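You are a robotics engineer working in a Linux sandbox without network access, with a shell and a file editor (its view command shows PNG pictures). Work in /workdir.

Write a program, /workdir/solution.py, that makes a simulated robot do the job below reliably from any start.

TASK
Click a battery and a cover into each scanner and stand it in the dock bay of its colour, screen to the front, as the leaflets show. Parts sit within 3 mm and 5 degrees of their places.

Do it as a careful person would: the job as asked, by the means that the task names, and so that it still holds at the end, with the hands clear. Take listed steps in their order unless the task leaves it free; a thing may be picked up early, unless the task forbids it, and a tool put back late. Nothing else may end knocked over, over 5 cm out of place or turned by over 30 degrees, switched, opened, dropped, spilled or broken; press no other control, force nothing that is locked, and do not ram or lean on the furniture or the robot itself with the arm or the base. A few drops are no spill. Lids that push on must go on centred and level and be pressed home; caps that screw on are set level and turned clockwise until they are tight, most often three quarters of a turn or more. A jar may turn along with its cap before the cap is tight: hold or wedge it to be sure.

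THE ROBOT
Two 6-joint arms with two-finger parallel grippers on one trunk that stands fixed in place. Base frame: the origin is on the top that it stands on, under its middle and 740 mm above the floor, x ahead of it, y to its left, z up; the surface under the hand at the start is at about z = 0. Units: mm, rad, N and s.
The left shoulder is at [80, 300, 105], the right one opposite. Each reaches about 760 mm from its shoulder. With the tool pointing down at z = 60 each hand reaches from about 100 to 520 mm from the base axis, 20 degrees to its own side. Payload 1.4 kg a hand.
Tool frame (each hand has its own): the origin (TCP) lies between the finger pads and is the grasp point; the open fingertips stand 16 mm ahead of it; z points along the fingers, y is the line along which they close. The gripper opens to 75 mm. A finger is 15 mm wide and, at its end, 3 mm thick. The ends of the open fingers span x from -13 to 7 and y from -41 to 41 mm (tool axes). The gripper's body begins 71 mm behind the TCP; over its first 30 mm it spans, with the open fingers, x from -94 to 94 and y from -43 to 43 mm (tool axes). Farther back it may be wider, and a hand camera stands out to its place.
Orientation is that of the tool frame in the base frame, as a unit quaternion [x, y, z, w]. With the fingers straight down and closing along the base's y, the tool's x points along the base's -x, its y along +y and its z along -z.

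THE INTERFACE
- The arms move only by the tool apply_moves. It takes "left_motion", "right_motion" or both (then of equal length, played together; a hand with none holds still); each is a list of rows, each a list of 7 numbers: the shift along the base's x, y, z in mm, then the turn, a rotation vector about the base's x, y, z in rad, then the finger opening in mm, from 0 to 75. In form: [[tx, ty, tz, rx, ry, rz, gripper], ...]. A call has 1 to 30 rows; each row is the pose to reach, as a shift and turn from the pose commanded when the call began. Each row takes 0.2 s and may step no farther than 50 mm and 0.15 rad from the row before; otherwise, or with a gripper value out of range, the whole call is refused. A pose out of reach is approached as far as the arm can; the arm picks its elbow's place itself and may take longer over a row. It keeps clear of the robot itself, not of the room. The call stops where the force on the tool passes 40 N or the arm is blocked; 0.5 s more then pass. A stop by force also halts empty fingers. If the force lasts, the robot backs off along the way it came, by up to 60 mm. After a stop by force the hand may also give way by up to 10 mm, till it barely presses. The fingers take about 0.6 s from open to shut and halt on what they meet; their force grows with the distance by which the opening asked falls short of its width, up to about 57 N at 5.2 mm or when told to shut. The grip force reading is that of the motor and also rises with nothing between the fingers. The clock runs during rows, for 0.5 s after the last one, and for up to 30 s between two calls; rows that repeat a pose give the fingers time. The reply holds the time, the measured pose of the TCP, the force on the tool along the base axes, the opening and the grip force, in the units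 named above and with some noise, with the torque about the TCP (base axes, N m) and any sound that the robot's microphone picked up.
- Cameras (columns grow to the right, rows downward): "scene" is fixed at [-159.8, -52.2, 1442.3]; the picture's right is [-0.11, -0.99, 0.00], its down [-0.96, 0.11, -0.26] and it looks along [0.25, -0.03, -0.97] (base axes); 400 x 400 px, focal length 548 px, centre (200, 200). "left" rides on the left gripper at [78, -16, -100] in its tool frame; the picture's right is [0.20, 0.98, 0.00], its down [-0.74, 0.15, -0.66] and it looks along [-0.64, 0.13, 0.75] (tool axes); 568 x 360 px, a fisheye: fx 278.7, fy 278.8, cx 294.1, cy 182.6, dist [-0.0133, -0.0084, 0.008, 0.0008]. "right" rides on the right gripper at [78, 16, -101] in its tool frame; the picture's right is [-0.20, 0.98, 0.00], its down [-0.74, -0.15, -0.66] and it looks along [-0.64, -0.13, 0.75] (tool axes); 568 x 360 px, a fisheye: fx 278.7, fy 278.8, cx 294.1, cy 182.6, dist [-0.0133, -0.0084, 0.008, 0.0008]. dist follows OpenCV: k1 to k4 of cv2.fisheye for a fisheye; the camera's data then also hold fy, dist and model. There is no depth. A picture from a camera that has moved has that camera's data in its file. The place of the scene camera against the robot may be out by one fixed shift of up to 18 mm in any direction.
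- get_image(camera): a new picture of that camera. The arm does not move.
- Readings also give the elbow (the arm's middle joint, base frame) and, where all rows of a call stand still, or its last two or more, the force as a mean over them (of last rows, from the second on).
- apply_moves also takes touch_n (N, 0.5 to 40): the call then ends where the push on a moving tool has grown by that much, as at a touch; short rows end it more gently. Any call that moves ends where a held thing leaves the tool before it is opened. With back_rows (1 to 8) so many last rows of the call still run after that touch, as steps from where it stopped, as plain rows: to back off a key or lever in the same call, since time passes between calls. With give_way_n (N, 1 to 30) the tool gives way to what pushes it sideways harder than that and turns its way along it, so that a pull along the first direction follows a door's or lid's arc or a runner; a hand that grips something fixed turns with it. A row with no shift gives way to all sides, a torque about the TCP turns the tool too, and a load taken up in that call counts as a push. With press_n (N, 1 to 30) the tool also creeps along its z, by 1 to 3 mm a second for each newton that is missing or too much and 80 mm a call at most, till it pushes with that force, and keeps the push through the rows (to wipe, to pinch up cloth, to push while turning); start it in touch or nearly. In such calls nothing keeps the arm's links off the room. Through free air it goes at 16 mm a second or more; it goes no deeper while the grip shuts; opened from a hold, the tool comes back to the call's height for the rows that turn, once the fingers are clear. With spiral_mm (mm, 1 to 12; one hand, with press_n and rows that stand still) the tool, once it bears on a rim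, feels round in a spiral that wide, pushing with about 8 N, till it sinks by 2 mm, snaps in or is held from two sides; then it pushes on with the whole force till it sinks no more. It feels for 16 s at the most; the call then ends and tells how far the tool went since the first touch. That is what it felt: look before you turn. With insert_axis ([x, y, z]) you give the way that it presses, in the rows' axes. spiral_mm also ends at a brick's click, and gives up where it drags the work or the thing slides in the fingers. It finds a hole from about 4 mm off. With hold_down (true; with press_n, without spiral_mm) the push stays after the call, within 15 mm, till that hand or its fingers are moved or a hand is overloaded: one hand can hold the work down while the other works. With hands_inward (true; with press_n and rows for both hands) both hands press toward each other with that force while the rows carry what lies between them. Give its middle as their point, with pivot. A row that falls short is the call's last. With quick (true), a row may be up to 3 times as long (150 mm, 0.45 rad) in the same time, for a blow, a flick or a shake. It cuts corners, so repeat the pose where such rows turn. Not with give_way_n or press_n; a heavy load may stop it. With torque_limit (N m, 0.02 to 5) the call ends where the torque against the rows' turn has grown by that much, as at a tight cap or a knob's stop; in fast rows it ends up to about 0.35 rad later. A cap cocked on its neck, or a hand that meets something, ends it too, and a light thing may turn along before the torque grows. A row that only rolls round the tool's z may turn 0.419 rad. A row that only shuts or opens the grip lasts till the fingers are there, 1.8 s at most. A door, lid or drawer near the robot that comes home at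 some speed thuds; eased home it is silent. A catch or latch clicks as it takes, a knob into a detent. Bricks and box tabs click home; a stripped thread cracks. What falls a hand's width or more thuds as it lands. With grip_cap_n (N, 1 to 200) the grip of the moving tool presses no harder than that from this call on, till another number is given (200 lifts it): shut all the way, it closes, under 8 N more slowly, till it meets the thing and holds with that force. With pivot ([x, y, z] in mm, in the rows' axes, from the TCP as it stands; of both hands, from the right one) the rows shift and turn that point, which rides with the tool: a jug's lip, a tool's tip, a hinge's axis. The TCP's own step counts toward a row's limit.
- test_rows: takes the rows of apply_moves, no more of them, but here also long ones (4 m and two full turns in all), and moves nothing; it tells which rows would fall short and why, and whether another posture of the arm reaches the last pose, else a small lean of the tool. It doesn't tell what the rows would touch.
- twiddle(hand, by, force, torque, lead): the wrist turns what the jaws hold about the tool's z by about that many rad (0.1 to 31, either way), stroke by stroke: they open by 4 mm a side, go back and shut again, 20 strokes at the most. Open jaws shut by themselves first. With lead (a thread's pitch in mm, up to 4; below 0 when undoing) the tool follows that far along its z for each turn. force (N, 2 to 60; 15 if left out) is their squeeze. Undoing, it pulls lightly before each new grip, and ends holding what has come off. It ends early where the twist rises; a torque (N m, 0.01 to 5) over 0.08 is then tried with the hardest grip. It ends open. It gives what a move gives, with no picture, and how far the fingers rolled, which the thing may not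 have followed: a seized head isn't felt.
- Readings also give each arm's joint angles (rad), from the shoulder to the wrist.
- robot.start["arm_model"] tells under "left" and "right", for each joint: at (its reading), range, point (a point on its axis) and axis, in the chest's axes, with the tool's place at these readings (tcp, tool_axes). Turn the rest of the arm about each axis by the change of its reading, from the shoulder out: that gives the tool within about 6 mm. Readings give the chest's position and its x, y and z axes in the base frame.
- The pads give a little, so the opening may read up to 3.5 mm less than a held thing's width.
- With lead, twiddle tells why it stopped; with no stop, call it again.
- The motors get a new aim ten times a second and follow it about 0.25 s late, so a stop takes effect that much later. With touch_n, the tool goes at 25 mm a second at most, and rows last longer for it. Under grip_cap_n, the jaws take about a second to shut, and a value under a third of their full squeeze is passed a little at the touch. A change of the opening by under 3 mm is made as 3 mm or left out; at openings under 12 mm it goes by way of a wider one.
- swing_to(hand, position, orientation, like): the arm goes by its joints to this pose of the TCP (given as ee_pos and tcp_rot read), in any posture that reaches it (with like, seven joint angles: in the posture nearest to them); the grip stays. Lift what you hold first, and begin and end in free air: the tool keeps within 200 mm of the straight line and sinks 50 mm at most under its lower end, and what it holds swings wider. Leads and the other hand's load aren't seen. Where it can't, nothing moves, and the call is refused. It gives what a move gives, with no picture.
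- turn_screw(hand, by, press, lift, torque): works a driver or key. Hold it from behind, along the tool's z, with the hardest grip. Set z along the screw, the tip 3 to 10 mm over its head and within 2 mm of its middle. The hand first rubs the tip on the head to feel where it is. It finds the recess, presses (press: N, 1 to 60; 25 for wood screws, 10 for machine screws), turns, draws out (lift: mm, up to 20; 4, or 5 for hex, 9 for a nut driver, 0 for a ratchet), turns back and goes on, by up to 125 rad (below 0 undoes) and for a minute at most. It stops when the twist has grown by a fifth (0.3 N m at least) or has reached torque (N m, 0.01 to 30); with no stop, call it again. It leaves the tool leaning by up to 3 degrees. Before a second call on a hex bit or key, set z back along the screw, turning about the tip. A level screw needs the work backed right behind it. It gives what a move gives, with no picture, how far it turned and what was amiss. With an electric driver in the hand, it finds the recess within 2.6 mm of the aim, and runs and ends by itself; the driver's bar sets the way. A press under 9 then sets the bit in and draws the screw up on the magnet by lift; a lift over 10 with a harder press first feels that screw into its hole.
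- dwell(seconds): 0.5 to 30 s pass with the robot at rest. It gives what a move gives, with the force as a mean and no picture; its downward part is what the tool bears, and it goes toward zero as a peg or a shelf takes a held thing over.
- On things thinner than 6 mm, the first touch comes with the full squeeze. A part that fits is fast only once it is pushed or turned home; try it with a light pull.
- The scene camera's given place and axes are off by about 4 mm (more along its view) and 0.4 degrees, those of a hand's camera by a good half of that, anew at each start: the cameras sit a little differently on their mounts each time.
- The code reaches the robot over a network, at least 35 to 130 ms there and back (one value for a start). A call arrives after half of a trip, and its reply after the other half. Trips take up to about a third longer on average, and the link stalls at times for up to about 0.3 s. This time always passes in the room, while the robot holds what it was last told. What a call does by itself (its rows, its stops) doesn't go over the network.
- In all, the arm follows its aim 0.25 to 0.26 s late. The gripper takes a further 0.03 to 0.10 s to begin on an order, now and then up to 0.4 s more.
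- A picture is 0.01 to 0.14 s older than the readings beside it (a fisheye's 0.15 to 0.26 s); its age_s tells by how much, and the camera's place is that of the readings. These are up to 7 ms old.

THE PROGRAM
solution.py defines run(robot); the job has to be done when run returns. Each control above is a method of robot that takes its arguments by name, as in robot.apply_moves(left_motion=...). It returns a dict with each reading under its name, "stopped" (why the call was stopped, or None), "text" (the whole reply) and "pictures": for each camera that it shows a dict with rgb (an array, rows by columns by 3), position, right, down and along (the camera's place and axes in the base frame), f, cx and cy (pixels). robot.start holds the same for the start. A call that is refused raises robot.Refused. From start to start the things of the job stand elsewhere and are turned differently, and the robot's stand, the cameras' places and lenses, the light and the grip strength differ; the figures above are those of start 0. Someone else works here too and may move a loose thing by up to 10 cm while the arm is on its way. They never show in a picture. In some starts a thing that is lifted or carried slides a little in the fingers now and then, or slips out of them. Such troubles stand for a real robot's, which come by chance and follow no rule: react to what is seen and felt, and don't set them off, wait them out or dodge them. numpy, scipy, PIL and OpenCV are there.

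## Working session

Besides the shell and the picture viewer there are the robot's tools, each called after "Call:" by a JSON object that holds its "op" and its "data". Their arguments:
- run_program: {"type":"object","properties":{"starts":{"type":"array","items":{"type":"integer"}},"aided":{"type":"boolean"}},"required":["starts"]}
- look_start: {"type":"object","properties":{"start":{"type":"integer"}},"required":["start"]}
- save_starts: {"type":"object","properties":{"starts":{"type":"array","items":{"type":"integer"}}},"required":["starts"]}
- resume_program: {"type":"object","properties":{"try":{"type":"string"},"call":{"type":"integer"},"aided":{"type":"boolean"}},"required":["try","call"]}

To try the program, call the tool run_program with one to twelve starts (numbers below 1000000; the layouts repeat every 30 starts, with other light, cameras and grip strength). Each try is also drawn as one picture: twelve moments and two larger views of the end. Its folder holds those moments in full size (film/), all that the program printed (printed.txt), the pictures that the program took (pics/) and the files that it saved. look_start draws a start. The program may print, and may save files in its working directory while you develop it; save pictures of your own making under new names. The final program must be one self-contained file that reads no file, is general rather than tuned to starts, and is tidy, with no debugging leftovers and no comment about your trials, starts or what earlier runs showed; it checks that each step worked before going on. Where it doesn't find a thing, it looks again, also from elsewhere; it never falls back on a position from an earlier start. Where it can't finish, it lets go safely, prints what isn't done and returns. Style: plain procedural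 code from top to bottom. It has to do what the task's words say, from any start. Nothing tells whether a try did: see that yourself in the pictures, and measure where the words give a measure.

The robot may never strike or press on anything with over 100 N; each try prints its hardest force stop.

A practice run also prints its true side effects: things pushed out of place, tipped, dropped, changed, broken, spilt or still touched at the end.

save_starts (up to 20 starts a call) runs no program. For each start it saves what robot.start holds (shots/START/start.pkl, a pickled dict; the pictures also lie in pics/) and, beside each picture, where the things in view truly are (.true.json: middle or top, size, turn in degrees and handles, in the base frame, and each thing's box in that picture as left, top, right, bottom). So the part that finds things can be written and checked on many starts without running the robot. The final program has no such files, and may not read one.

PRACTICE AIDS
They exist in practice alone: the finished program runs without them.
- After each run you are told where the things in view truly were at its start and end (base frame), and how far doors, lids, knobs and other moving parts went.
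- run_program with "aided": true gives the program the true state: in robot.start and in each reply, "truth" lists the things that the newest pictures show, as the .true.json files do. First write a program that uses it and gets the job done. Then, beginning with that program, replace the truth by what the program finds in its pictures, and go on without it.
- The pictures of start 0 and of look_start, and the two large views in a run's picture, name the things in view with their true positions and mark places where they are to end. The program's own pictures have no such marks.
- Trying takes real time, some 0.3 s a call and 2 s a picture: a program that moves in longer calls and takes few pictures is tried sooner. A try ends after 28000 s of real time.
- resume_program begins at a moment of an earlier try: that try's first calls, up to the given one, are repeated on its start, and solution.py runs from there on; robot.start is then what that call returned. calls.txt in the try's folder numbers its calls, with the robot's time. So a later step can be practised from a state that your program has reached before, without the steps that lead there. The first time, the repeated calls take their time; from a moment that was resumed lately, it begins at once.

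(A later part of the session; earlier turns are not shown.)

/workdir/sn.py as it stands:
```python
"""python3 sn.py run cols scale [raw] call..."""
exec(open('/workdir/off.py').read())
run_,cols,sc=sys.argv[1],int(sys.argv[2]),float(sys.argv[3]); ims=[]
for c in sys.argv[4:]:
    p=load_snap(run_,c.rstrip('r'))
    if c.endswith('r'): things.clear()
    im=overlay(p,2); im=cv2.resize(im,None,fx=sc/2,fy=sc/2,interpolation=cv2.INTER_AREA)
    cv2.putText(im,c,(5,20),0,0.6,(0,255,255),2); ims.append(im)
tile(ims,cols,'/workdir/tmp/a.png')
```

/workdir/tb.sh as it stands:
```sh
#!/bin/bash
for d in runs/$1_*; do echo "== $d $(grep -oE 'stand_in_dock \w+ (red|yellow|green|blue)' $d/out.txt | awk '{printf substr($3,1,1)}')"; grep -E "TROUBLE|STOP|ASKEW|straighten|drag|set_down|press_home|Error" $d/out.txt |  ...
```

```bash
cd /workdir && cat src/60_act.py
```

```text
# ---------------------------------------------------------------- searching

def park(hand):
    """Takes a hand out of the other's way. Returns whether it had to move."""
    home = pointing([255, SIDE[hand] * 315, 165], 0, 0.1)
    away = distance(tool_pose(hand), home) > 30
    if away:
        run_along(hand, plan_way(hand, home))
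    return away


def clear_way(hand, goal, skip=()):
    """A path to a tool pose, or None. First parks the other hand where that is near or in the way."""
    other = OTHER[hand]
    both_in_middle = SIDE[other] * tool_pose(other)[1, 3] < 150 and SIDE[hand] * goal[1, 3] < 200
    if both_in_middle or apart(tool_pose(other), goal) < 300:
        park(other)
    path = plan_way(hand, goal, skip)
    return plan_way(hand, goal, skip) if path is None and park(other) else path


def go_to(hand, goal, skip=()):
    run_along(hand, clear_way(hand, goal, skip))


def covered_by(hand, tools, cells):
    """For tool poses, which points on the table their camera shows well."""
    seen = apply(inverse(tools @ arms[hand]["mount"]), cells)
    column, row = np.moveaxis(project(world["lens"][hand], seen), -1, 0)
    near = (seen[..., 2] > 0) & (np.linalg.norm(seen, axis=-1) < 400)
    return near & (np.abs(column - 290) < 205) & (row > 35) & (row < 140)


def search(done, near=None):
    """Looks from the places that show the most of the table not yet seen, till done() holds."""
    cells = table_spots(range(70, 521, 25), range(-600, 601, 25), [0])[:, :3, 3]
    unseen = np.ones(len(cells))
    if near is not None:
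        unseen = 0.01 + np.exp(-0.5 * (np.linalg.norm(cells[:, :2] - near[:2, 3], axis=1) / 80) ** 2)
    spots = table_spots(range(180, 381, 50), range(-520, 521, 65), range(-140, 141, 35))
    views = np.vstack([spots @ pointing([0, 0, height], world["looks"] % 6 / 10) for height in (150, 120)])
    fresh = {hand: joint_room(hand, joints_for(hand, views)) > 0.07 for hand in HANDS}
    shown = {hand: covered_by(hand, views, cells) for hand in HANDS}
    for _ in range(24 if near is None else 10):
        if done():
            return True
        dock = find("dock")
        worth = unseen * (np.abs(cells[:, 1] - (dock["pose"][1, 3] if dock else 0)) < (470 if dock else 300))
        worth[cells[:, 0] > 380] *= 1 if dock else 3
        worth[cells[:, 0] > 480] *= near is not None
        options = []
        for hand in HANDS:
            usable = np.flatnonzero(fresh[hand] & (SIDE[hand] * views[:, 1, 3] > -20))
            q = joints_for(hand, views[usable])
            clear = clearance(hand, q, 75, partner=False) > 15
            gains = shown[hand][usable] @ worth * clear / (1 + 0.12 * np.abs(q - true_joints(hand)).max(1))
            options += zip(gains, [hand] * len(gains), usable)
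        _, hand, best = max(options)
        fresh[hand][best % len(spots)::len(spots)] = False
        if arms[hand]["opening"] < 75 and not arms[hand]["held"]:
            set_fingers(hand, 75)
        path = clear_way(hand, views[best])
        if path is not None:
            run_along(hand, path)
            look_around(hand)
            unseen[shown[hand][best]] *= 0.15
    return done()


# ---------------------------------------------------------------- handling

def servo(hand, target, goal, within, tries=4, point=PADS, height=0.3):
    """Looks and corrects till the tool is within some mm of the pose that goal() gives. Height counts by that share."""
    matters = np.array([1, 1, height, 30, 30, 30])
    for _ in range(tries):
        look_at(hand, target)
        miss = np.linalg.norm(matters * miss_of(hand, goal(), point))
        if miss < within:
            return
        if miss > 25:
            raise Trouble("the %s has moved" % target["kind"])
        if miss > 5:
            checked(slide(hand, goal()))
        nudge(hand, goal(), 0.75 * within, point, matters)
    if np.linalg.norm(matters * miss_of(hand, goal(), point)) > 1.5 + within:
        raise Trouble("the %s hand does not get to its place" % hand)


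def close_on(hand, thing, width):
    """Shuts the fingers and, if they hold the thing, ties it to the hand."""
    grip = inverse(tool_pose(hand)) @ thing["pose"]
    set_fingers(hand, 0)
    if abs(arms[hand]["gap"] - width + 1.5) > 4:
        set_fingers(hand, min(75, width + 18))
        raise Trouble("the fingers missed the %s" % thing["kind"])
    across = max((sign * grip[:3, k] for k in (0, 1) for sign in (1, -1)), key=lambda axis: axis[1])
    grip = frame(turn(np.cross(across, [0, 1, 0])), [0, 0, 0]) @ grip
    grip = shift(y=-apply(grip, [[0, 0, 10]])[0, 1]) @ grip
    thing.update({"hand": hand, "grip": grip, "taken as": grip, "width": width, "unseen": 0, "failures": 0})
    arms[hand]["held"] = thing


def let_go(hand, opening):
    thing = arms[hand]["held"]
    relax(hand)
    thing.update(hand=None, failures=0)
    arms[hand]["held"] = None
    set_fingers(hand, opening)
    return thing


def withdraw(hand, up=0.0, back=0.0):
    """Lifts the tool and draws it back along its fingers by so many mm, as far as the arm can."""
    path = straight(hand, tool_pose(hand), shift(z=up) @ tool_pose(hand) @ shift(z=-back), step=5.0)
    path = path[np.minimum.accumulate(joint_room(hand, path)) > min(0.015, joint_room(hand, true_joints(hand)))]
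    if len(path):
        checked(follow(hand, path, 14.0))


def pick_up(hand, thing, way):
    """Takes a thing with one of its grips and lifts it. Till that has worked, the pose counts as a snag."""
    side = -np.sign(way["grip"][2, 2])
    over = SIZE[thing["kind"]][2] + 7 - TIP_HEIGHT[thing["kind"]]

    def above(height):
        return thing["pose"] @ shift(z=side * height) @ inverse(way["grip"])

    world["snags"].append(above(0))
    thing["failures"] += 1
    go_to(hand, above(42))
    set_fingers(hand, way["opening"])
    look_around(hand)
    if not any(thing is other for other in things):
        raise Trouble("the %s is not where it was" % thing["kind"])
    servo(hand, thing, lambda: above(38), 3)
    roomy = room_at(hand, above(0), way["opening"], [thing])[0] >= 1
    if not roomy or not accepted(hand, straight(hand, above(35), above(-2))):
        raise Trouble("the %s cannot be taken as planned" % thing["kind"])
    if way["opening"] < way["width"] + 15 or thing["askew"]:
        checked(slide(hand, above(over + 3)))
        servo(hand, thing, lambda: above(over), 1.5, tries=3)
    checked(slide(hand, above(0)))
    servo(hand, thing, lambda: above(0), 1.5, tries=3, height=0.8 if thing["kind"] == "battery" else 0.55)
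    close_on(hand, thing, way["width"])
    world["snags"].pop()
    thing["askew"] = False
    withdraw(hand, up=35)
    check_hold(take_picture(hand))


def put_down(hand, spot):
    """Lays what a hand holds on a spot of the table, and sees that it lies there."""
    thing = arms[hand]["held"]

    def above(height):
        return shift(z=height) @ spot @ inverse(thing["grip"])

    world["snags"].append(above(0))
    go_to(hand, above(35), [thing])
    look_around(hand)
    if room_on_table(thing, spot[None])[0] < 3:
        raise Trouble("the place for the %s is no longer free" % thing["kind"])
    checked(slide(hand, above(8)))
    checked(slide(hand, above(-3), 4.0, free=False))
    if tool_pose(hand)[2, 3] > above(9)[2, 3]:
        raise Trouble("something lies under the %s" % thing["kind"])
    world["snags"].pop()
    let_go(hand, min(75, thing["width"] + 14))
    lay_flat(thing, thing["pose"], 2.5, 0.04)
    withdraw(hand, up=40)
    look_at(hand, thing)


def lay_aside(hand):
    """Lays what a hand holds on a free spot nearby."""
    thing = arms[hand]["held"]
    if thing["kind"] == "scanner" and from_front(thing):
        about = end_for_end(thing["grip"])
        hand_over(hand, thing, grip_for("scanner", np.pi / 2, 0, held_at(thing["grip"] @ about) - 44) @ about)
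        hand = OTHER[hand]
    spots = table_spots(range(170, 381, 30), range(-420, 421, 30), range(0, 360, 20))
    spots = spots[room_on_table(thing, spots) > 20]
    spots = spots[joint_room(hand, joints_for(hand, spots @ inverse(thing["grip"]))) > 0.15]
    spots = spots[np.argsort([distance(spot, thing["pose"]) for spot in spots])[:200]]
    spots = spots[room_at(hand, spots @ inverse(thing["grip"]), thing["width"] + 14) > 5]
    if not len(spots):
        raise Trouble("there is no room to lay the %s down" % thing["kind"])
    risk = risk_at(hand, spots @ inverse(thing["grip"]))
    put_down(hand, spots[(risk + np.arange(len(spots)) / 20).argmin()])


def set_down(hand):
    """Lowers what a hand holds over a free spot till it touches, and lets go. It needs no view of the grip."""
    thing = arms[hand]["held"]
    spots = table_spots(range(200, 351, 30), SIDE[hand] * np.arange(0, 391, 30), range(-90, 91, 45))
    tools = spots @ pointing([0, 0, 130])
    fine = (joint_room(hand, joints_for(hand, tools)) > 0.1) & (room_at(hand, spots @ pointing([0, 0, 25]), 75) > 5)
    room = np.min([room_on_table(thing, spots @ flat(0, 0, yaw)) for yaw in (0, np.pi / 2)], 0)
    away = np.array([distance(tool, tool_pose(hand)) for tool in tools])
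    start = tools[(np.minimum(room, 40) + 99 * fine - away / 20).argmax()]
    go_to(hand, start)
    for depth in range(8, 140, 8):
        stopped = slide(hand, shift(z=-depth) @ start, 4.0, free=False)["stopped"]
        if stopped or not 20 <= tool_pose(hand)[2, 3] <= start[2, 3] - depth + 12:
            break
    if thing["hand"]:
        lose(let_go(hand, 75))
    withdraw(hand, up=60)


def drag(thing):
    """With the fingertips on top of it, draws a thing that no grip fits to where it has more room, or lays it over."""
    back = inverse(thing["pose"])
    over = apply(thing["pose"], [[0, 0, SIZE[thing["kind"]][2] / 2]]) + [0, 0, 200]
    drop = min(entry(piece, apply(back, over)[0], -back[None, :3, 2])[0] for piece in shape_of(thing))
    leans = product((0, 0.3, -0.3, 0.6, -0.6), np.radians(range(-135, 181, 45)))
    tools = np.array([pointing(over[0] - [0, 0, drop], yaw, tilt) for tilt, yaw in leans]) @ shift(*np.negative(TIPS))
    hand, best = best_reach(tools, thing)
    steps = 50 * turn(np.outer(np.radians(range(0, 360, 30)), [0, 0, 1]))[:, :, 0]
    spots = frame(np.eye(3), steps) @ thing["pose"]
    worth = np.minimum(room_on_table(thing, spots), 30) - np.hypot(spots[:, 0, 3] - 270, spots[:, 1, 3] / 2) / 3
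    worth += 999 * (room_at(hand, frame(np.eye(3), steps) @ tools[best], 0, [thing]) > 2) - steps @ thing["pose"][:3, 2]
    touch = back @ tools[best]
    world["snags"].append(tools[best])
    go_to(hand, shift(z=35) @ tools[best], [thing])
    set_fingers(hand, 45)
    servo(hand, thing, lambda: shift(z=30) @ thing["pose"] @ touch, 3)
    set_fingers(hand, 0)
    checked(slide(hand, shift(z=5) @ thing["pose"] @ touch))
    low = shift(z=-22) @ thing["pose"] @ touch
    world["snags"].pop()
    thing["failures"] = 0
    lose(thing)
    legs = straight(hand, tool_pose(hand), low), straight(hand, low, shift(*steps[worth.argmax()]) @ low)
    follow(hand, np.vstack(legs), 6.0, free=False)
    withdraw(hand, up=45)
    set_fingers(hand, 75)


def press(hand, scanner, goal, limit, rim=np.inf):
    """Pushes down ever harder, up to a click or a force, while it steers toward the pose that goal() gives.

    Returns whether the tool was seen to be stuck on a rim of that height.
    """
    clicks, stuck = world["clicks"], False
    for _ in range(limit // 3):
        force = arms[hand]["force"][2]
        picture = take_picture(hand)
        if fit_hold(picture) and glance(picture, scanner):
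            miss = miss_of(hand, goal(), PADS)
            aside, high = np.hypot(*miss[:2]), -miss[2]
            stuck = aside > 1.5 and high > rim - 1.5 or high > 0.6 * rim + 0.5
            if stuck and aside > 1.5 and force > 7:
                break
        if force > limit or push(hand, goal(), 4.0)["stopped"] or world["clicks"] > clicks:
            break
    relax(hand)
    return stuck and world["clicks"] == clicks


def fit_part(hand, part, scanner):
    """Sets the held battery or cover on its seat and presses till it clicks."""
    kind = part["kind"]
    yaw, rim = seat_turn(hand, part["grip"], scanner, kind), RIM[kind]

    def above(height):
        return shift(z=height) @ seat_of(scanner["pose"], kind) @ flat(0, 0, yaw) @ inverse(part["grip"])

    go_to(hand, above(rim + 25))
    servo(hand, scanner, lambda: above(rim + 22), 3)
    for _ in range(4):
        checked(slide(hand, above(rim + 6)))
        servo(hand, scanner, lambda: above(rim + 4), 0.7, tries=5)
        clicks = world["clicks"]
        slide(hand, shift(z=above(rim - 5)[2, 3] - tool_pose(hand)[2, 3]) @ tool_pose(hand), 4.0, free=False)
        stuck = world["clicks"] == clicks and part["hand"] and press(hand, scanner, lambda: above(0), PRESS, rim)
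        if not stuck or not part["hand"]:
            break
    else:
        part["failures"] += 2
        lose(scanner)
        raise Trouble("the %s does not go into its seat" % kind)
    scanner[kind] = "home" if world["clicks"] > clicks else "loose"
    if part["hand"]:
        forget(let_go(hand, part["width"] + 10))
    withdraw(hand, up=35)


def press_home(scanner, kind):
    """Presses with the fingertips on a battery or cover that lies in its seat but was not heard to click."""
    def above(height, yaw):
        return scanner["pose"] @ pointing([0, 0, SEAT[kind] + SIZE[kind][2] + height], yaw) @ shift(*np.negative(TIPS))

    yaws = np.radians([90, -90, 0, 180])
    hand, best = best_reach(np.array([above(0, yaw) for yaw in yaws]), scanner)
    yaw = yaws[best]
    world["snags"].append(above(0, yaw))
    go_to(hand, above(35, yaw), [scanner])
    set_fingers(hand, 45)
    servo(hand, scanner, lambda: above(30, yaw), 3)
    if not sits_in_seat(take_picture(hand), scanner, kind, 5.5):
        scanner[kind], world["last seen"] = None, scanner["pose"]
        raise Trouble("the %s does not lie in its seat" % kind)
    set_fingers(hand, 0)
    checked(slide(hand, above(10, yaw)))
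    servo(hand, scanner, lambda: above(9, yaw), 1.5)
    clicks = world["clicks"]
    checked(slide(hand, above(-4, yaw), 4.0, free=False))
    if world["clicks"] == clicks:
        press(hand, scanner, lambda: above(0, yaw), PRESS + 8)
    world["snags"].pop()
    withdraw(hand, up=35)
    set_fingers(hand, 75)
    look_at(hand, scanner)
    if world["clicks"] == clicks and not sits_in_seat(take_picture(hand), scanner, kind, 2):
        scanner[kind], world["last seen"] = None, scanner["pose"]
        raise Trouble("the %s does not click in" % kind)
    scanner[kind] = "home"


def from_front(scanner):
    """Whether a held scanner is held from the screen side."""
    return scanner["grip"][2, 2] > 0


def hand_over(giver, scanner, grip):
    """Passes a scanner to the other hand, which takes it from the other side with this grip."""
    taker = OTHER[giver]
    behind, front = (taker, scanner["grip"]) if from_front(scanner) else (giver, grip)
    steeper = max(0.0, 0.7 - slant_of(front))
    shown = frame(turn([np.radians(60) + steeper / 2, 0, 0]), [0, 0, 135 + 80 * steeper]) @ end_for_end(front)

    def short(length):
        return scanner["pose"] @ inverse(grip) @ shift(z=-length)

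    go_to(giver, flat(235, 0, np.pi * (behind == "left")) @ shown @ inverse(scanner["grip"]))
    check_hold(take_picture(giver))
    if abs(held_at(grip) - held_at(scanner["grip"])) < 37:
        raise Trouble("the scanner has slid in the fingers")
    set_fingers(taker, 75)
    run_along(taker, plan_way(taker, short(60)))
    servo(taker, scanner, lambda: short(50), 3)
    checked(slide(taker, short(0)))
    servo(taker, scanner, lambda: short(0), 1.5, tries=3)
    close_on(taker, scanner, scanner["width"])
    arms[giver]["held"] = None
    set_fingers(giver, 75)
    withdraw(giver, back=55)
    check_hold(take_picture(taker))


def in_bay(scanner, height=0.0, back=0.0, lean=0.0):
    """A scanner's pose so high above its place in the dock and so far to the back, leaning back by an angle."""
    bent = shift(*FOOT) @ twist([0, 0, back, lean, 0, 0]) @ shift(*np.negative(FOOT))
    return shift(z=height) @ bay_pose(scanner["colour"]) @ bent


def stand_in_dock(hand, scanner):
    """Brings the held scanner's foot into the mouth of its bay, and stands it there."""
    dock, depth = find("dock"), BAY_TOP - BAY_FLOOR

    def above(height, back=0.0):
        return in_bay(scanner, height, back) @ inverse(scanner["grip"])

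    go_to(hand, above(depth + 18, -50))
    for height, back in ((9, -25), (8, -12), (7, 0)):
        look_at(hand, dock)
        checked(slide(hand, above(depth + height, back)))
    servo(hand, dock, lambda: above(depth + 6), 1.3, point=apply(scanner["grip"], [FOOT])[0])
    for height in (depth - 8, 8):
        lower_in_bay(hand, scanner, height, 1)
    stand_upright(hand, scanner, WEIGHT)


def lower_in_bay(hand, scanner, height, back, lean=0.0):
    """Leads the held scanner toward a pose in its bay, and sees that it has gone down."""
    checked(slide(hand, in_bay(scanner, height, back, lean) @ inverse(scanner["grip"]), 6.0, free=False))
    look_at(hand, find("dock"))
    if scanner["pose"][2, 3] > in_bay(scanner, max(height, 0) + 6)[2, 3]:
        raise Trouble("the scanner does not go into its bay")


def stand_upright(hand, scanner, weight):
    """Lets go of a scanner in its bay, where it tips back at the least jolt.

    So it is first rocked forward, which brings its foot to the back wall, and the joints shed the weight they bore.
    """
    arm, lean = arms[hand], 0.0
    lower_in_bay(hand, scanner, -1, 4, -0.105)
    for _ in range(3):
        lower_in_bay(hand, scanner, -5, 4, lean)
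        off = untwist(inverse(in_bay(scanner)) @ scanner["pose"])[3]
        if abs(off) < 0.009:
            break
        lean -= off
    for _ in range(2):
        if scanner["pose"][2, 3] > in_bay(scanner, 1.2)[2, 3]:
            push(hand, in_bay(scanner) @ inverse(scanner["grip"]), 2.0)
    eased = -jacobian(hand, true_joints(hand), scanner["pose"][:3, 3])[2] * weight / STIFFNESS
    command(hand, [arm["q"] + eased] * 3)
    arm["play"] = arm["play"] - eased
    if scanner["hand"]:
        let_go(hand, scanner["width"] + 11)
    withdraw(hand, back=60)
    expect_in_bay(hand, scanner)


def expect_in_bay(hand, scanner):
    """Sees that a scanner stands in its bay, or else notes it as lost."""
    if not any(check_bay(take_picture(hand), scanner) for _ in range(2)):
        scanner["docked"] = False
        lose(scanner)
        raise Trouble("the scanner is not seen standing in its bay")


def inspect(scanner):
    """Looks once more whether a docked scanner still stands in its bay, and how it leans."""
    hand = docking_hand(scanner["colour"])
    go_to(hand, in_bay(scanner) @ inverse(docking_grip(hand, scanner["colour"], 30)) @ shift(z=-65))
    look_at(hand, find("dock"))
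    expect_in_bay(hand, scanner)


def straighten(scanner):
    """Takes hold of a scanner that leans in its bay, and stands it again."""
    hand, dock = docking_hand(scanner["colour"]), find("dock")
    grip = docking_grip(hand, scanner["colour"], 30)

    def short(length):
        return in_bay(scanner, lean=scanner["lean"]) @ inverse(grip) @ shift(z=-length)

    scanner["straightened"] = scanner.get("straightened", 0) + 1
    go_to(hand, short(60))
    set_fingers(hand, 72)
    servo(hand, dock, lambda: short(45), 2.5)
    checked(slide(hand, short(0)))
    servo(hand, dock, lambda: short(0), 2, height=0.6)
    scanner.update(pose=in_bay(scanner, lean=scanner["lean"]))
    close_on(hand, scanner, SIZE["scanner"][0])
    scanner["docked"] = False
    check_hold(take_picture(hand))
    stand_upright(hand, scanner, 0.0)
```

```bash
cd /workdir && cat tmp/riv.py; cat off.py; cat dev.sh; cat ed.py; cat tr.sh; ./tb.sh 037
```

```text
exec(open('/workdir/off.py').read())
import os,re
for run_ in sys.argv[1:]:
    D={}; worst=-1; n=0; t0=time.time()
    for line in open(f'/workdir/runs/{run_}/out.txt'):
        if 'let_go' in line or 'TROUBLE' in line: D={}
        m=re.match(r'\s*(\d+)\s+\d+\s+\d+\s+look (\w*?)(scanner)\[',line)
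        if not m: continue
        c=int(m[1])
        if not os.path.exists(f'/workdir/runs/{run_}/snap/{c}.pkl') or c>1000 or run_.endswith('95') and c>100: continue
        p=load_snap(run_,c); t=find('scanner',m[2])
        if t['hand'] or not fit_hold(p) or not glance(p,t): continue
        t['doubts']=D.get(m[2],0); n+=1
        try: weigh_rivals(p,t)
        except Trouble: print(run_,c,m[2],'FLIP')
        D[m[2]]=t['doubts']
        if np.max(t['doubts'])>0.04: print(run_,c,m[2],t['doubts'])
    print(run_,n,round((time.time()-t0)/n,2))
"""offline helpers"""
import glob,pickle,json,sys,time
exec(''.join(open(f).read() for f in sorted(glob.glob('/workdir/src/*.py'))))
np.set_printoptions(precision=2,suppress=True,linewidth=170)
def truth(s):
    T=[]
    for c in ('scene','left','right'):
        for t in json.load(open(f'/workdir/shots/{s%30}/pics/000_{c}.true.json'))['things']:
            k={'parcel scanner':'scanner','scanner battery':'battery','battery cover':'cover'}.get(t['name'])
            if k and not any(np.allclose(t['centre'],u[1]) for u in T): T.append((k,np.array(t['centre']),t['yaw']))
    return T
def overlay(picture,scale=2,only=None):
    im=cv2.resize((255*(picture['rgb']/255.)**.7).astype(np.uint8),None,fx=scale,fy=scale,interpolation=cv2.INTER_CUBIC)
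    for t in things:
        o=outline(picture,shape_of(t),inverse(eye_pose(picture['hand']))@t['pose'],surroundings(picture,t))
        if len(o['points'])==0: continue
        f,q=match(picture,o,2)
        for uv,f,q in zip(o['pixels'],f,q):
            cv2.circle(im,tuple(((uv+.5)*scale*4-2).astype(int)),4,(0,255,0) if abs(f)<0.7 and q>.5 else (255,255,0) if abs(f)<1.3 and q>.5 else (255,0,255),-1,cv2.LINE_AA,2)
    return np.ascontiguousarray(im[::-1,::-1,::-1])
def tile(ims,cols,out):
    ims=list(ims)
    while len(ims)%cols: ims.append(ims[0]*0)
    cv2.imwrite(out,np.vstack([np.hstack(ims[r:r+cols]) for r in range(0,len(ims),cols)]))
def load_layout(s):
    st=pickle.load(open(f'/workdir/shots/{s}/start.pkl','rb')); things.clear()
    world.update(spread=np.zeros((30+3*SLOTS,)*2),looks=0,snags=[])
    for h in HANDS: set_up_arm(h,st)
    T=truth(s); sc=sorted([t for t in T if t[0]=='scanner'],key=lambda t:-t[1][1])
    for t,c in zip(sc,('green','red','blue','yellow')): things.append(new_thing('scanner',c,flat(*t[1][:2],np.radians(t[2]))))
    for t in T:
        if t[0]!='scanner': things.append(new_thing(t[0],None,flat(*t[1][:2],np.radians(t[2]))))
    L={tuple(t['centre']) for c in ('scene','left','right') for t in json.load(open(f'/workdir/shots/{s}/pics/000_{c}.true.json'))['things'] if t['name']=='leaflet'}
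    m=np.mean(list(L),0); things.append(new_thing('dock',None,flat(411 if m[0]<580 else 465,m[1],-np.pi/2)))
    return st

def load_snap(run,call):
    hand,p,a,t,w=pickle.load(open(f'/workdir/runs/{run}/snap/{call}.pkl','rb'))
    arms.clear(); arms.update(a); things[:]=t; world.setdefault('snags',[]); world.update(w)
    soft=cv2.GaussianBlur(p['rgb'].astype(np.float32),(0,0),0.6)
    return dict(p,soft=soft,tones=tones(soft))
_ls=load_snap
def load_snap(run,call):
    p=_ls(run,call)
    for t in things: t.setdefault('askew',False); t.setdefault('failures',0); t.setdefault('unseen',0); t.setdefault('doubts',0)
    return p
#!/bin/bash
# dev.sh [run call [span]]
cd /workdir; cat src/*.py dev_log.py $X > solution.py
[ -n "$1" ] && echo "RESUME = ('$1', $2); SPAN = ${3:-9999}" >> solution.py
python3 -c "import ast;ast.parse(open('/workdir/solution.py').read())"
H,A,C,L,P,X,J=['/workdir/src/'+n for n in '10_head.py 20_arm.py 30_cam.py 40_look.py 50_plan.py 60_act.py 70_job.py'.split()]
def sub(f,a,b):
    s=open(f).read(); assert s.count(a)>=1,(f,a); open(f,'w').write(s.replace(a,b))
def setdef(f,name,text):
    import re
    s=open(f).read(); i=s.index('def %s('%name); m=re.search(r'\n\n\n',s[i:]); j=i+m.start() if m else len(s.rstrip())
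    open(f,'w').write(s[:i]+text.strip('\n')+s[j:])
#!/bin/bash
# tr.sh run from to  : compact log
awk -v a=$2 -v b=$3 '$1>=a && $1<=b' /workdir/runs/$1/out.txt | grep -v -E "${V:-nudge}" | sed -E 's/ +/ /g; s/^ ?([0-9]+) [0-9]+ [0-9]+/\1/; s/\. / /g; s/\.\]/]/g; s/; the commanded pose.*//' | cut -c1-${W:-170}
== runs/037_start125 rygb
 61 72 140 TROUBLE the cover is not where it was
== runs/037_start126 rygb
 117 137 241 TROUBLE the move was stopped: the scanner slipped out of the fingers
 207 238 421 TROUBLE the scanner has moved
 462 526 807 TROUBLE no clear way for the right hand
== runs/037_start127 rygb
== runs/037_start128 rygb
 80 104 185 TROUBLE the battery is not where it was
 122 153 253 TROUBLE no clear way for the left hand
 591 691 986 TROUBLE the move was stopped: the battery slipped out of the fingers
 597 698 997 ASKEW battery None [249. 63. 21.] [-90. -3. 12.] b(466,181,87 91/90) c(471,95,87 90/90) b(466,269,87 92/90)
 622 721 1030 TROUBLE the scanner is not where it was
 897 1138 1606 straighten redscanner[448. 271.]
== runs/037_start129 rygb
== runs/037_start130 rygb
== runs/037_start131 rygb
== runs/037_start132 rygb
== runs/037_start133 rygb
 90 117 215 TROUBLE the cover has moved
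== runs/037_start134 rygb
 51 76 141 TROUBLE the battery is not where it was
== runs/037_start135 rygb
 65 96 176 TROUBLE the scanner lies otherwise than it seemed
 97 132 228 TROUBLE the scanner lies otherwise than it seemed
== runs/037_start136 rygb
```

```bash
cd /workdir && ./tr.sh 037_start128 575 680; python3 sn.py 037_start128 3 1 597r 603r 606r 2>&1 | tail -3; ls runs/037_start128/snap | sort -n | awk '$1>590 && $1<640' | tr '\n' ' '
```

```text
576 survey left 7 -> 7 Bb missing 0
576 servo left battery[290 210] fn 3
577 look battery[290 210] q0.96 s1.00 change [-0.1 -0.2 0 -0 0 0 ] 
579 servo left battery[290 210] fn 1.5
580 look battery[290 210] q0.95 s1.00 change [-0.4 0 -0.1 -0 0 0.2] 
584 look battery[290 210] q0.95 s1.00 change [-0.2 -0.6 0.1 -0.1 0 0.1] 
584 close_on left battery[290 210] 36
587 hold True 0.85 0.85 gap 35.1 change [ 0.1 0.1 0 -0.1 -0 -0 ]
587 fit_part left battery[290 210] bluescanner[247 67]
587 go_to left [246 67 73]
589 servo left bluescanner[247 67] fn 3
590 hold True 0.91 gap 35.1 change [ 0.1 0.1 0.1 0 -0 0.1]
590 look bluescanner[247 67] q1.00 s0.47 change [ 2.3 -1.7 1.4 -0.2 -0.4 -0.3] REL [-1.1 0.8 32.4 0.5 0.4 0.5] F [0.7 1.2 1 ]
591 STOP stopped in row 4 (left hand): the held thing left the tool
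591 TROUBLE the move was stopped: the battery slipped out of the fingers
591 truth s(461,269,87 90/90) s(461,181,87 90/90) s(460,95,87 90/90) s(245,55,14 -91/0) b(466,181,87 91/90) c(471,95,87 90/90) b(466,269,87 92/90) c(472,181,87 90/90) b(2
591 recover
593 search fn [245 69 0]
597 ASKEW battery None [249 63 21] [-90 -3 12] b(466,181,87 91/90) c(471,95,87 90/90) b(466,269,87 92/90) c(472,181,87 90/90) b(245,53,25 -91/12) c(472,269,87 90/90) b(46
597 survey left 6 -> 7 DCbB missing 0
597 take_up battery[249 65]
597 pick_up left battery[249 65] way0.0
597 go_to left [250 50 82]
601 survey left 7 -> 7 bB missing 0
601 servo left battery[245 63] fn 3
602 look battery[245 63] q0.97 s1.00 change [-0 -0.3 0.4 -0.3 -0 0 ] 
605 look battery[244 60] q0.97 s1.00 change [ 2.8 -0.8 1.3 0.2 -0.3 -0.4] 
607 servo left battery[244 60] fn 1.5
608 look battery[245 57] q0.96 s1.00 change [ 2.5 0.9 1.6 0.3 -0.8 0.1] 
611 look battery[245 57] q0.96 s1.00 change [ 0.1 -0.5 -0.6 -0.2 0.3 -0 ] 
612 servo left battery[245 57] fn 1.5
613 look battery[245 57] q0.96 s1.00 change [ 0.7 0.4 -0.1 0.3 -0.4 -0 ] 
613 close_on left battery[245 57] 36
616 hold True 0.89 0.74 gap 35.1 change [ 0.3 0.1 0 -0.1 -0 0.1]
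616 fit_part left battery[247 54] bluescanner[247 65]
616 go_to left [245 65 73]
618 servo left bluescanner[247 65] fn 3
619 hold True 0.92 gap 35.1 change [ 0 0 -0 0.1 -0 0 ]
619 look bluescanner[247 65] q0.30 s0.49 change [ 0 0 0 0 -0 0] REL [-0.4 0.7 35.8 0.1 -0.1 0.2] F [ 1.5 -3.2 -2.1]
621 hold True 0.91 gap 35.1 change [-0 -0 0.1 -0 0 -0 ]
621 look bluescanner[247 65] q0.29 s0.49 change [ 0 0 -0 -0 0 -0] REL [-0.4 0.6 35.9 0.1 -0.1 0.2] F [ 1.5 -3.2 -2.1]
622 survey left 7 -> 7 missing 0
622 TROUBLE the scanner is not where it was
622 truth s(461,269,87 90/90) s(461,181,87 90/90) s(460,95,87 90/90) s(247,65,41 -92/13) b(466,181,87 91/90) c(471,95,87 90/90) b(466,269,87 92/90) c(472,181,87 90/90) b(
622 recover
624 search fn [247 65 0]
627 hold True 0.81 0.79 gap 35.1 change [-0.1 0.1 0.2 0.3 0 -0 ]
627 survey left 7 -> 7 C missing 1
630 hold True 0.77 0.78 gap 35.1 change [ 0.1 0.1 -0.2 -0.1 0 0 ]
630 survey left 7 -> 7 D missing 1
633 hold True 0.80 0.78 gap 35.1 change [-0.1 -0 0.1 -0.1 0 -0 ]
633 survey left 7 -> 7 C missing 1
636 hold True 0.87 0.87 gap 35.1 change [ 0.1 -0 -0 -0.1 -0 -0 ]
636 survey left 7 -> 7 D missing 1
639 hold True 0.71 0.67 0.71 0.71 0.66 0.67 0.45 0.67 gap 35.1 change [-0.1 -0 0 0.1 0 0 ]
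639 survey left 7 -> 7 D missing 1
639 park left
644 survey right 7 -> 7 C missing 1
644 park right
649 hold True 0.80 0.65 gap 35.1 change [ 0.1 0 0.1 0.2 -0 0 ]
649 survey left 7 -> 7 D missing 1
652 hold True 0.80 0.65 gap 35.1 change [-0 -0 0 0 0 -0]
652 survey left 7 -> 7 missing 1
655 survey right 7 -> 7 DC missing 1
658 hold True 0.80 0.65 gap 35.1 change [ 0 0 -0 -0 -0 0]
658 survey left 7 -> 7 missing 1
658 search fn [247 65 0]
661 survey right 7 -> 7 DC missing 1
661 park right
666 hold True 0.80 0.66 gap 35.1 change [-0 0 -0 -0.1 -0 -0 ]
666 survey left 7 -> 7 D missing 1
666 park left
671 survey right 7 -> 7 DC missing 1
671 park right
676 hold True 0.87 0.86 gap 35.1 change [ 0.2 0 -0.3 -0.3 -0 -0.1]
676 survey left 7 -> 7 D missing 1
679 hold True 0.83 0.80 gap 35.1 change [-0.1 -0.1 0.1 0 0 0.1]
679 survey left 7 -> 7 DC missing 1
  File "<string>", line 44, in load_snap
  File "<string>", line 38, in load_snap
FileNotFoundError: [Errno 2] No such file or directory: '/workdir/runs/037_start128/snap/603.pkl'
6.pkl 62.pkl 590.pkl 597.pkl 601.pkl 602.pkl 605.pkl 608.pkl 611.pkl 613.pkl 616.pkl 619.pkl 621.pkl 627.pkl 630.pkl 633.pkl 636.pkl 639.pkl 
```

```bash
cd /workdir && cat src/30_cam.py
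```

```text
# ---------------------------------------------------------------- shapes

def solid(points, stuff, radius=0.0):
    """A convex piece of one colour whose edges are rounded by a radius."""
    points = np.array(points, float)
    hull = ConvexHull(points)
    normals = hull.equations[:, :3]
    edges = np.array([(corners[k - 1], corners[k - 2], face, other)
                      for face, (corners, near) in enumerate(zip(hull.simplices, hull.neighbors))
                      for k, other in enumerate(near) if other > face and normals[face] @ normals[other] < 0.9999])
    planes = np.unique(normals.round(5) + 0.0, axis=0)
    if radius:
        bevels = normals[edges[:, 2]] + normals[edges[:, 3]]
        planes = np.vstack([planes, bevels / np.linalg.norm(bevels, axis=1)[:, None]])
    return {"ends": points[edges[:, :2]], "faces": normals[edges[:, 2:]], "planes": planes,
            "levels": (points @ planes.T).max(0) + radius, "stuff": stuff, "radius": radius}


def prism(corners, low, high, stuff):
    return solid([(x, y, z) for z in (low, high) for x, y in corners], stuff)


def box(xs, ys, zs, stuff, radius=0.0):
    inset = np.array([radius, -radius])
    return solid([(x, y, z) for x in xs + inset for y in ys + inset for z in zs + inset], stuff, radius)


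@lru_cache(None)
def shape(kind, colour=None, battery=None, cover=None):
    """The convex pieces of a thing. Those that are "blind" hide what lies behind them, but are not fitted."""
    if kind == "scanner":
        back = [box((-22.6, 22.6), (-32.6, 32.6), (18, 18.9), "black")]
        if cover:
            back = [box((-26.05, 26.05), (-36, 36), (18, 31.5), "black" if cover == "home" else "blind")]
        elif battery:
            back.append(box((-17, 17), (-27, 27), (20, 27 if battery == "home" else 32), "blind"))
        return [box((-27.85, 27.85), (-74.8, 74.8), (0, 18), colour, 2.9), *back,
                box((-25, 25), (45.9, 74.6), (12, 28), colour, 4.5),
                box((-25, 25), (-46, 72), (-0.1, 0), "black"),
                box((-10.05, 10.05), (-7.6, 0.85), (-0.2, -0.1), "orange"),
                box((-20.1, 20.1), (-43.7, -11), (-0.2, -0.1), "grey"),
                box((-22, 22), (-46, -44), (-0.2, -0.1), "blind")]
    if kind == "battery":
        corners = [(-17.6, -27.7), (17.6, -27.7), (17.6, 15.6), (5.3, 27.7), (-17.6, 27.7)]
        return [prism(corners, 17.7, 17.9, "grey"), prism(corners, 0, 17.7, "shade"),
                prism([(-7.65, 6.14), (4.65, 6.14), (-1.5, 13.16)], 17.9, 18, "black"),
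                box((-11.1, 7.8), (-21.7, -16), (17.9, 18), "print")]
    if kind == "cover":
        return [box((-26.05, 26.05), (-36, 36), (0, 13.3), "black")]
    pieces = [box((-179.9, 179.9), (-34.2, 34.2), (0, 10.6), "black")]
    for name in COLOURS:
        across = (bay_x(name) - 36.4, bay_x(name) + 36.4)
        pieces.append(box(across, (-17.2, 17.2), (10.6, BAY_TOP), name))
        pieces.append(box(across, (-17.2, -13), (BAY_TOP, BAY_TOP + 0.04), "lit " + name))
    return pieces


def shape_of(thing):
    return shape(thing["kind"], thing["colour"], thing.get("battery"), thing.get("cover"))


def bay_x(colour):
    return (COLOURS.index(colour) - 1.5) * BAY_PITCH


def bay_pose(colour):
    """A scanner's pose when it stands in its bay, head up and screen to the front."""
    upright = frame([[-1, 0, 0], [0, 0, 1], [0, 1, 0]], [bay_x(colour), 0, BAY_FLOOR])
    return find("dock")["pose"] @ upright @ shift(*np.negative(FOOT))


@lru_cache(64)
def hand_shape(gap, stuff):
    """The fingers as the camera sees them, for a fit ("finger") or with all that hides the view ("blind")."""
    tip = [(x, y, 17.05) for x in (6.1, -7.2) for y in (0, 2)]
    knee = [(6.1, 0, -11.1), (6.1, 7, -11.1), (-28.5, 0, -11.1), (-28.5, 2, -11.1)]
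    root = [(6.1, 24, -52), (6.1, 0, -52), (-48.8, 0, -40), (-48.8, 2, -40)]
    pieces, body = [tip + knee, knee + root], []
    if stuff == "blind":
        pieces.append(root + [(x, y, z) for x, z in ((6.1, -64), (-100, -56)) for y in (0, 24)])
        body = [box((-94, 8), (-66, 66), (-230, -62), stuff), box((8, 60), (-30, 30), (-125, -95), stuff)]
    return [solid([(x, s * (y + gap / 2 + 0.57), z) for x, y, z in piece], stuff)
            for s in (-1, 1) for piece in pieces] + body


def entry(piece, eye, directions):
    """How far rays run till they enter a convex piece."""
    gap = piece["levels"] + (1.5 if piece["stuff"] == "blind" else 0) - piece["planes"] @ eye
    rate = directions @ piece["planes"].T
    run = gap / np.where(np.abs(rate) < 1e-9, 1e-9, rate)
    enters, leaves = np.where(rate < 0, run, -np.inf).max(1), np.where(rate >= 0, run, np.inf).min(1)
    return np.where((enters < leaves) & (leaves > 0), enters, np.inf)


# ---------------------------------------------------------------- cameras

def camera_pose(picture):
    axes = np.transpose([picture["right"], picture["down"], picture["along"]])
    return frame(Rotation.from_matrix(axes).as_matrix(), picture["position"])


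def eye_pose(hand):
    return tool_pose(hand) @ arms[hand]["mount"]


def project(lens, points):
    """Pixels of points in the camera's frame."""
    aside = np.hypot(points[..., 0], points[..., 1]) + 1e-9
    angle = np.arctan2(aside, points[..., 2])
    scale = angle * np.polyval(np.r_[lens["dist"][::-1], 1], angle ** 2) / aside
    return points[..., :2] * scale[..., None] * [lens["f"], lens["fy"]] + [lens["cx"], lens["cy"]]


def in_picture(lens, points, border=4):
    pixels = project(lens, points)
    inside = (pixels > border) & (pixels < np.array(lens["rgb"].shape[1::-1]) - 1 - border)
    return inside.all(-1) & (points[..., 2] > 0.55 * np.linalg.norm(points, axis=-1))


def tones(rgb):
    """Brightness, redness and blueness, all logarithmic."""
    level = np.log(np.asarray(rgb, np.float32) + np.float32(12))
    return np.stack([level.mean(-1), 2 * (level[..., 0] - level[..., 1]), 2 * (level[..., 2] - level[..., 1])], -1)


def sample(image, pixels):
    return cv2.remap(image, pixels.astype(np.float32), None, cv2.INTER_LINEAR, borderMode=cv2.BORDER_REPLICATE)


def take_picture(hand):
    picture = ask("get_image", camera=hand)["pictures"][hand]
    note_joints(hand, read_joints(hand, camera_pose(picture) @ inverse(arms[hand]["stated mount"])))
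    world["looks"] += 1
    soft = cv2.GaussianBlur(picture["rgb"].astype(np.float32), (0, 0), 0.6)
    return dict(picture, hand=hand, soft=soft, tones=tones(soft))


# ---------------------------------------------------------------- fitting outlines

def outline(picture, pieces, pose, others):
    """Points on the visible outline of a shape at a pose in the camera's frame, with the step in tone across each.

    others holds the poses and shapes of what may stand in front of it or behind it.
    """
    eye, rows = inverse(pose)[:3, 3], []
    for number, piece in enumerate(pieces):
        facing = np.einsum("efi,ei->ef", piece["faces"], piece["ends"][:, 0] - eye)
        for edge in np.flatnonzero((facing[:, 0] * facing[:, 1] < 0) & (piece["stuff"] not in ("blind", "shade"))):
            first, last = piece["ends"][edge]
            length = np.linalg.norm(last - first)
            count = int(length / 2.5)
            along = (0.8 + (np.arange(count) + 0.5) / max(count, 1) * (length - 1.6)) / length
            out = np.cross(last - first, first - eye)
            out *= np.sign(out @ piece["faces"][edge].sum(0)) / np.linalg.norm(out)
            rows.append(np.c_[first + along[:, None] * (last - first) + piece["radius"] * out,
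                              np.tile(np.r_[out, number], (count, 1))])
    rows = np.vstack(rows)
    points, out, owner = rows[:, :3], rows[:, 3:6] @ pose[:3, :3].T, rows[:, 6].astype(int)
    seen = apply(pose, points)
    depth = np.linalg.norm(seen, axis=1)
    rays, pixels = seen / depth[:, None], project(picture, seen)
    tangent = project(picture, seen + 0.2 * np.cross(out, rays)) - pixels
    normal = tangent[:, ::-1] * [1, -1] / np.linalg.norm(tangent, axis=1)[:, None]
    normal *= np.sign(((project(picture, seen + 0.2 * out) - pixels) * normal).sum(1))[:, None]
    hits, stuff = [], []
    for place, parts in [(pose, pieces)] + others:
        hits += [entry(piece, inverse(place)[:3, 3], rays @ place[:3, :3]) for piece in parts]
        stuff += [piece["stuff"] for piece in parts]
    hits, stuff = np.transpose(hits + [depth + 1e4]), np.array(stuff + ["table"])
    hits[np.arange(len(hits)), owner] = np.inf
    behind, own = hits.argmin(1), hits[:, :len(pieces)]
    exposed = (own.min(1) > depth - 0.7) & ((behind >= len(pieces)) | (stuff[behind] != stuff[owner]))
    tone = tones([PAINT[name] for name in stuff])
    step = tone[behind] - tone[owner]
    good = exposed & in_picture(picture, seen) & (hits.min(1) > depth - 0.7) & (stuff[behind] != "blind")
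    good &= np.linalg.norm(step, axis=1) > 0.1
    return {"points": points[good], "pixels": pixels[good], "normal": normal[good], "step": step[good],
            "owner": owner[good], "share": good.sum() / exposed.sum()}


def match(picture, edges, reach):
    """For each point of an outline, how far out the picture's edge lies, and how clear it is (0 to 1)."""
    offsets = np.arange(-reach - 3, reach + 3.01, 0.5)
    normal = edges["normal"][:, None]
    across = edges["pixels"][:, None] + offsets[:, None] * normal
    tone, colour = [np.mean([sample(picture[layer], across + aside * normal[..., ::-1] * [1, -1])
                             for aside in (-1.2, 0, 1.2)], 0) for layer in ("tones", "soft")]
    size = np.linalg.norm(edges["step"], axis=1)[:, None]
    profile = np.einsum("nsc,nc->ns", tone, edges["step"] / size)
    rise, offsets = profile[:, 8:-4] - profile[:, 4:-8], offsets[6:-6]
    best = (np.minimum(rise, 0.5 * size + 0.1 * rise) * np.exp(-0.5 * (offsets / reach) ** 2)).argmax(1)
    index = np.arange(len(best))
    near = colour[index[:, None], best[:, None] + np.arange(13)]
    profile = np.einsum("nsc,nc->ns", near, near[:, 9:11].mean(1) - near[:, 2:4].mean(1))
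    slope = np.maximum(profile[:, 3:-1] - profile[:, 1:-3], 0)
    slope = np.maximum(slope - 0.4 * slope.max(1)[:, None], 0) + 1e-9
    clear = np.clip(rise[index, best] / (0.04 + 0.12 * size[:, 0]) - 0.5, 0, 1)
    return offsets[best] + slope @ np.arange(-2, 2.1, 0.5) / slope.sum(1), clear


def fit(picture, pieces, expected, spread, others, guess=None, reaches=(10, 6, 3, 2)):
    """Fits a shape's pose in the camera's frame, given where it is expected and the covariance of that.

    The result's share tells how much of the outline is in view, and its quality how much of that lies on edges.
    """
    pose, prior = expected if guess is None else guess, np.linalg.inv(spread)
    for reach in reaches:
        edges = outline(picture, pieces, pose, others)
        if len(edges["points"]) < 10:
            return {"pose": pose, "quality": 0.0, "share": 0.0, "information": np.zeros((6, 6))}
        points, normal = edges["points"], edges["normal"]
        offsets, clear = match(picture, edges, reach)
        goal = edges["pixels"] + offsets[:, None] * normal
        for scale in (0.8, 0.4, 0.25, 0.2):
            seen = apply(pose, points)
            pixels = project(picture, seen)
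            rates = ((project(picture, seen + 0.01 * pose[:3, :3].T[:, None]) - pixels) * normal).sum(-1).T / 0.01
            rates = np.c_[rates, np.cross(points, rates)]
            miss = ((goal - pixels) * normal).sum(1)
            weight = clear / (1 + (miss / (scale * reach)) ** 2) ** 2 / (0.5 * reach) ** 2
            information = rates.T @ (rates * weight[:, None])
            pull = rates.T @ (weight * miss) + prior @ untwist(inverse(pose) @ expected)
            pose = pose @ twist(np.linalg.solve(information + prior, pull))
    votes = np.minimum(1, 20 / np.bincount(edges["owner"])[edges["owner"]])
    votes = votes * np.linalg.norm(edges["step"], axis=1).clip(0, 0.7)
    close = np.abs(miss) < np.maximum(1, 0.65 * picture["f"] / np.linalg.norm(seen, axis=1))
    quality = np.average(clear * close, weights=votes)
    return {"pose": pose, "quality": quality, "share": edges["share"], "information": information}


def surroundings(picture, thing=None, own_hand=True, without=None):
    """Poses in the camera's frame, and shapes, of the hands and of the things near one thing."""
    hand = picture["hand"]
    to_eye = inverse(eye_pose(hand))
    found = [(to_eye @ tool_pose(name), hand_shape(round(arms[name]["gap"], 1), "blind")[:7 if name == hand else 8])
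             for name in HANDS if name != hand or own_hand]
    for other in things:
        span = 330 if thing is None or "dock" in (thing["kind"], other["kind"]) else 200
        near = other["hand"] or apart(other["pose"], thing["pose"] if thing else tool_pose(hand)) < span
        if near and other is not thing and other is not without:
            found.append((to_eye @ other["pose"], shape_of(other)))
    return found


def fit_mount(picture):
    """Learns from the fingers' outline how the camera sits on the hand."""
    arm = arms[picture["hand"]]
    found = fit(picture, hand_shape(round(arm["gap"], 1), "finger"), inverse(arm["mount"]), arm["mount spread"],
                surroundings(picture, own_hand=False))
    if found["quality"] > 0.6:
        arm["mount"] = inverse(found["pose"])
        arm["mount spread"] = np.linalg.inv(np.linalg.inv(arm["mount spread"]) + 0.3 * found["information"])
```

```bash
cd /workdir && python3 sn.py 037_start128 3 1 597r 602r 608r 613r 616r 619r 2>&1 | tail -3; ./tr.sh 035_start122 0 2000 | grep -E "TROUBLE|ASKEW|truth" | cut -c1-330
```

```text
33 TROUBLE the move was stopped: the battery slipped out of the fingers
33 truth s(261,-62,14 -86/0) s(322,-273,14 -96/0) s(274,42,14 -82/0) s(318,-186,14 -90/0) b(243,130,9 -25/0) c(161,-327,7 -95/0) b(183,226,9 -116/0) c(151,-419,7 -121/0) 
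69 TROUBLE the move was stopped: the battery slipped out of the fingers
69 truth s(259,-51,14 -87/0) s(322,-273,14 -96/0) s(274,42,14 -82/0) s(318,-186,14 -90/0) b(259,-49,26 -87/12) c(161,-327,7 -95/0) b(183,226,9 -116/0) c(151,-419,7 -121/0
78 ASKEW battery None [256 -54 31] [-88 -1 -14] b(259,-49,26 -87/12) c(161,-327,7 -95/0) b(183,226,9 -116/0) c(151,-419,7 -121/0) b(455,185,9 -86/0) c(266,-356,7 -80/0) b
109 TROUBLE the scanner is not where it was
109 truth s(260,-54,42 -87/12) s(322,-273,14 -96/0) s(274,42,14 -82/0) s(318,-186,14 -90/0) b(260,-55,54 -87/2) c(161,-327,7 -95/0) b(183,226,9 -116/0) c(151,-419,7 -121/
389 TROUBLE the left hand does not get to its place
389 truth s(460,18,87 90/90) s(260,-60,14 -89/0) s(274,42,14 -82/0) s(318,-186,14 -90/0) b(465,18,87 90/90) c(161,-327,7 -95/0) b(264,-65,33 -88/2) c(151,-419,7 -121/0) b
```

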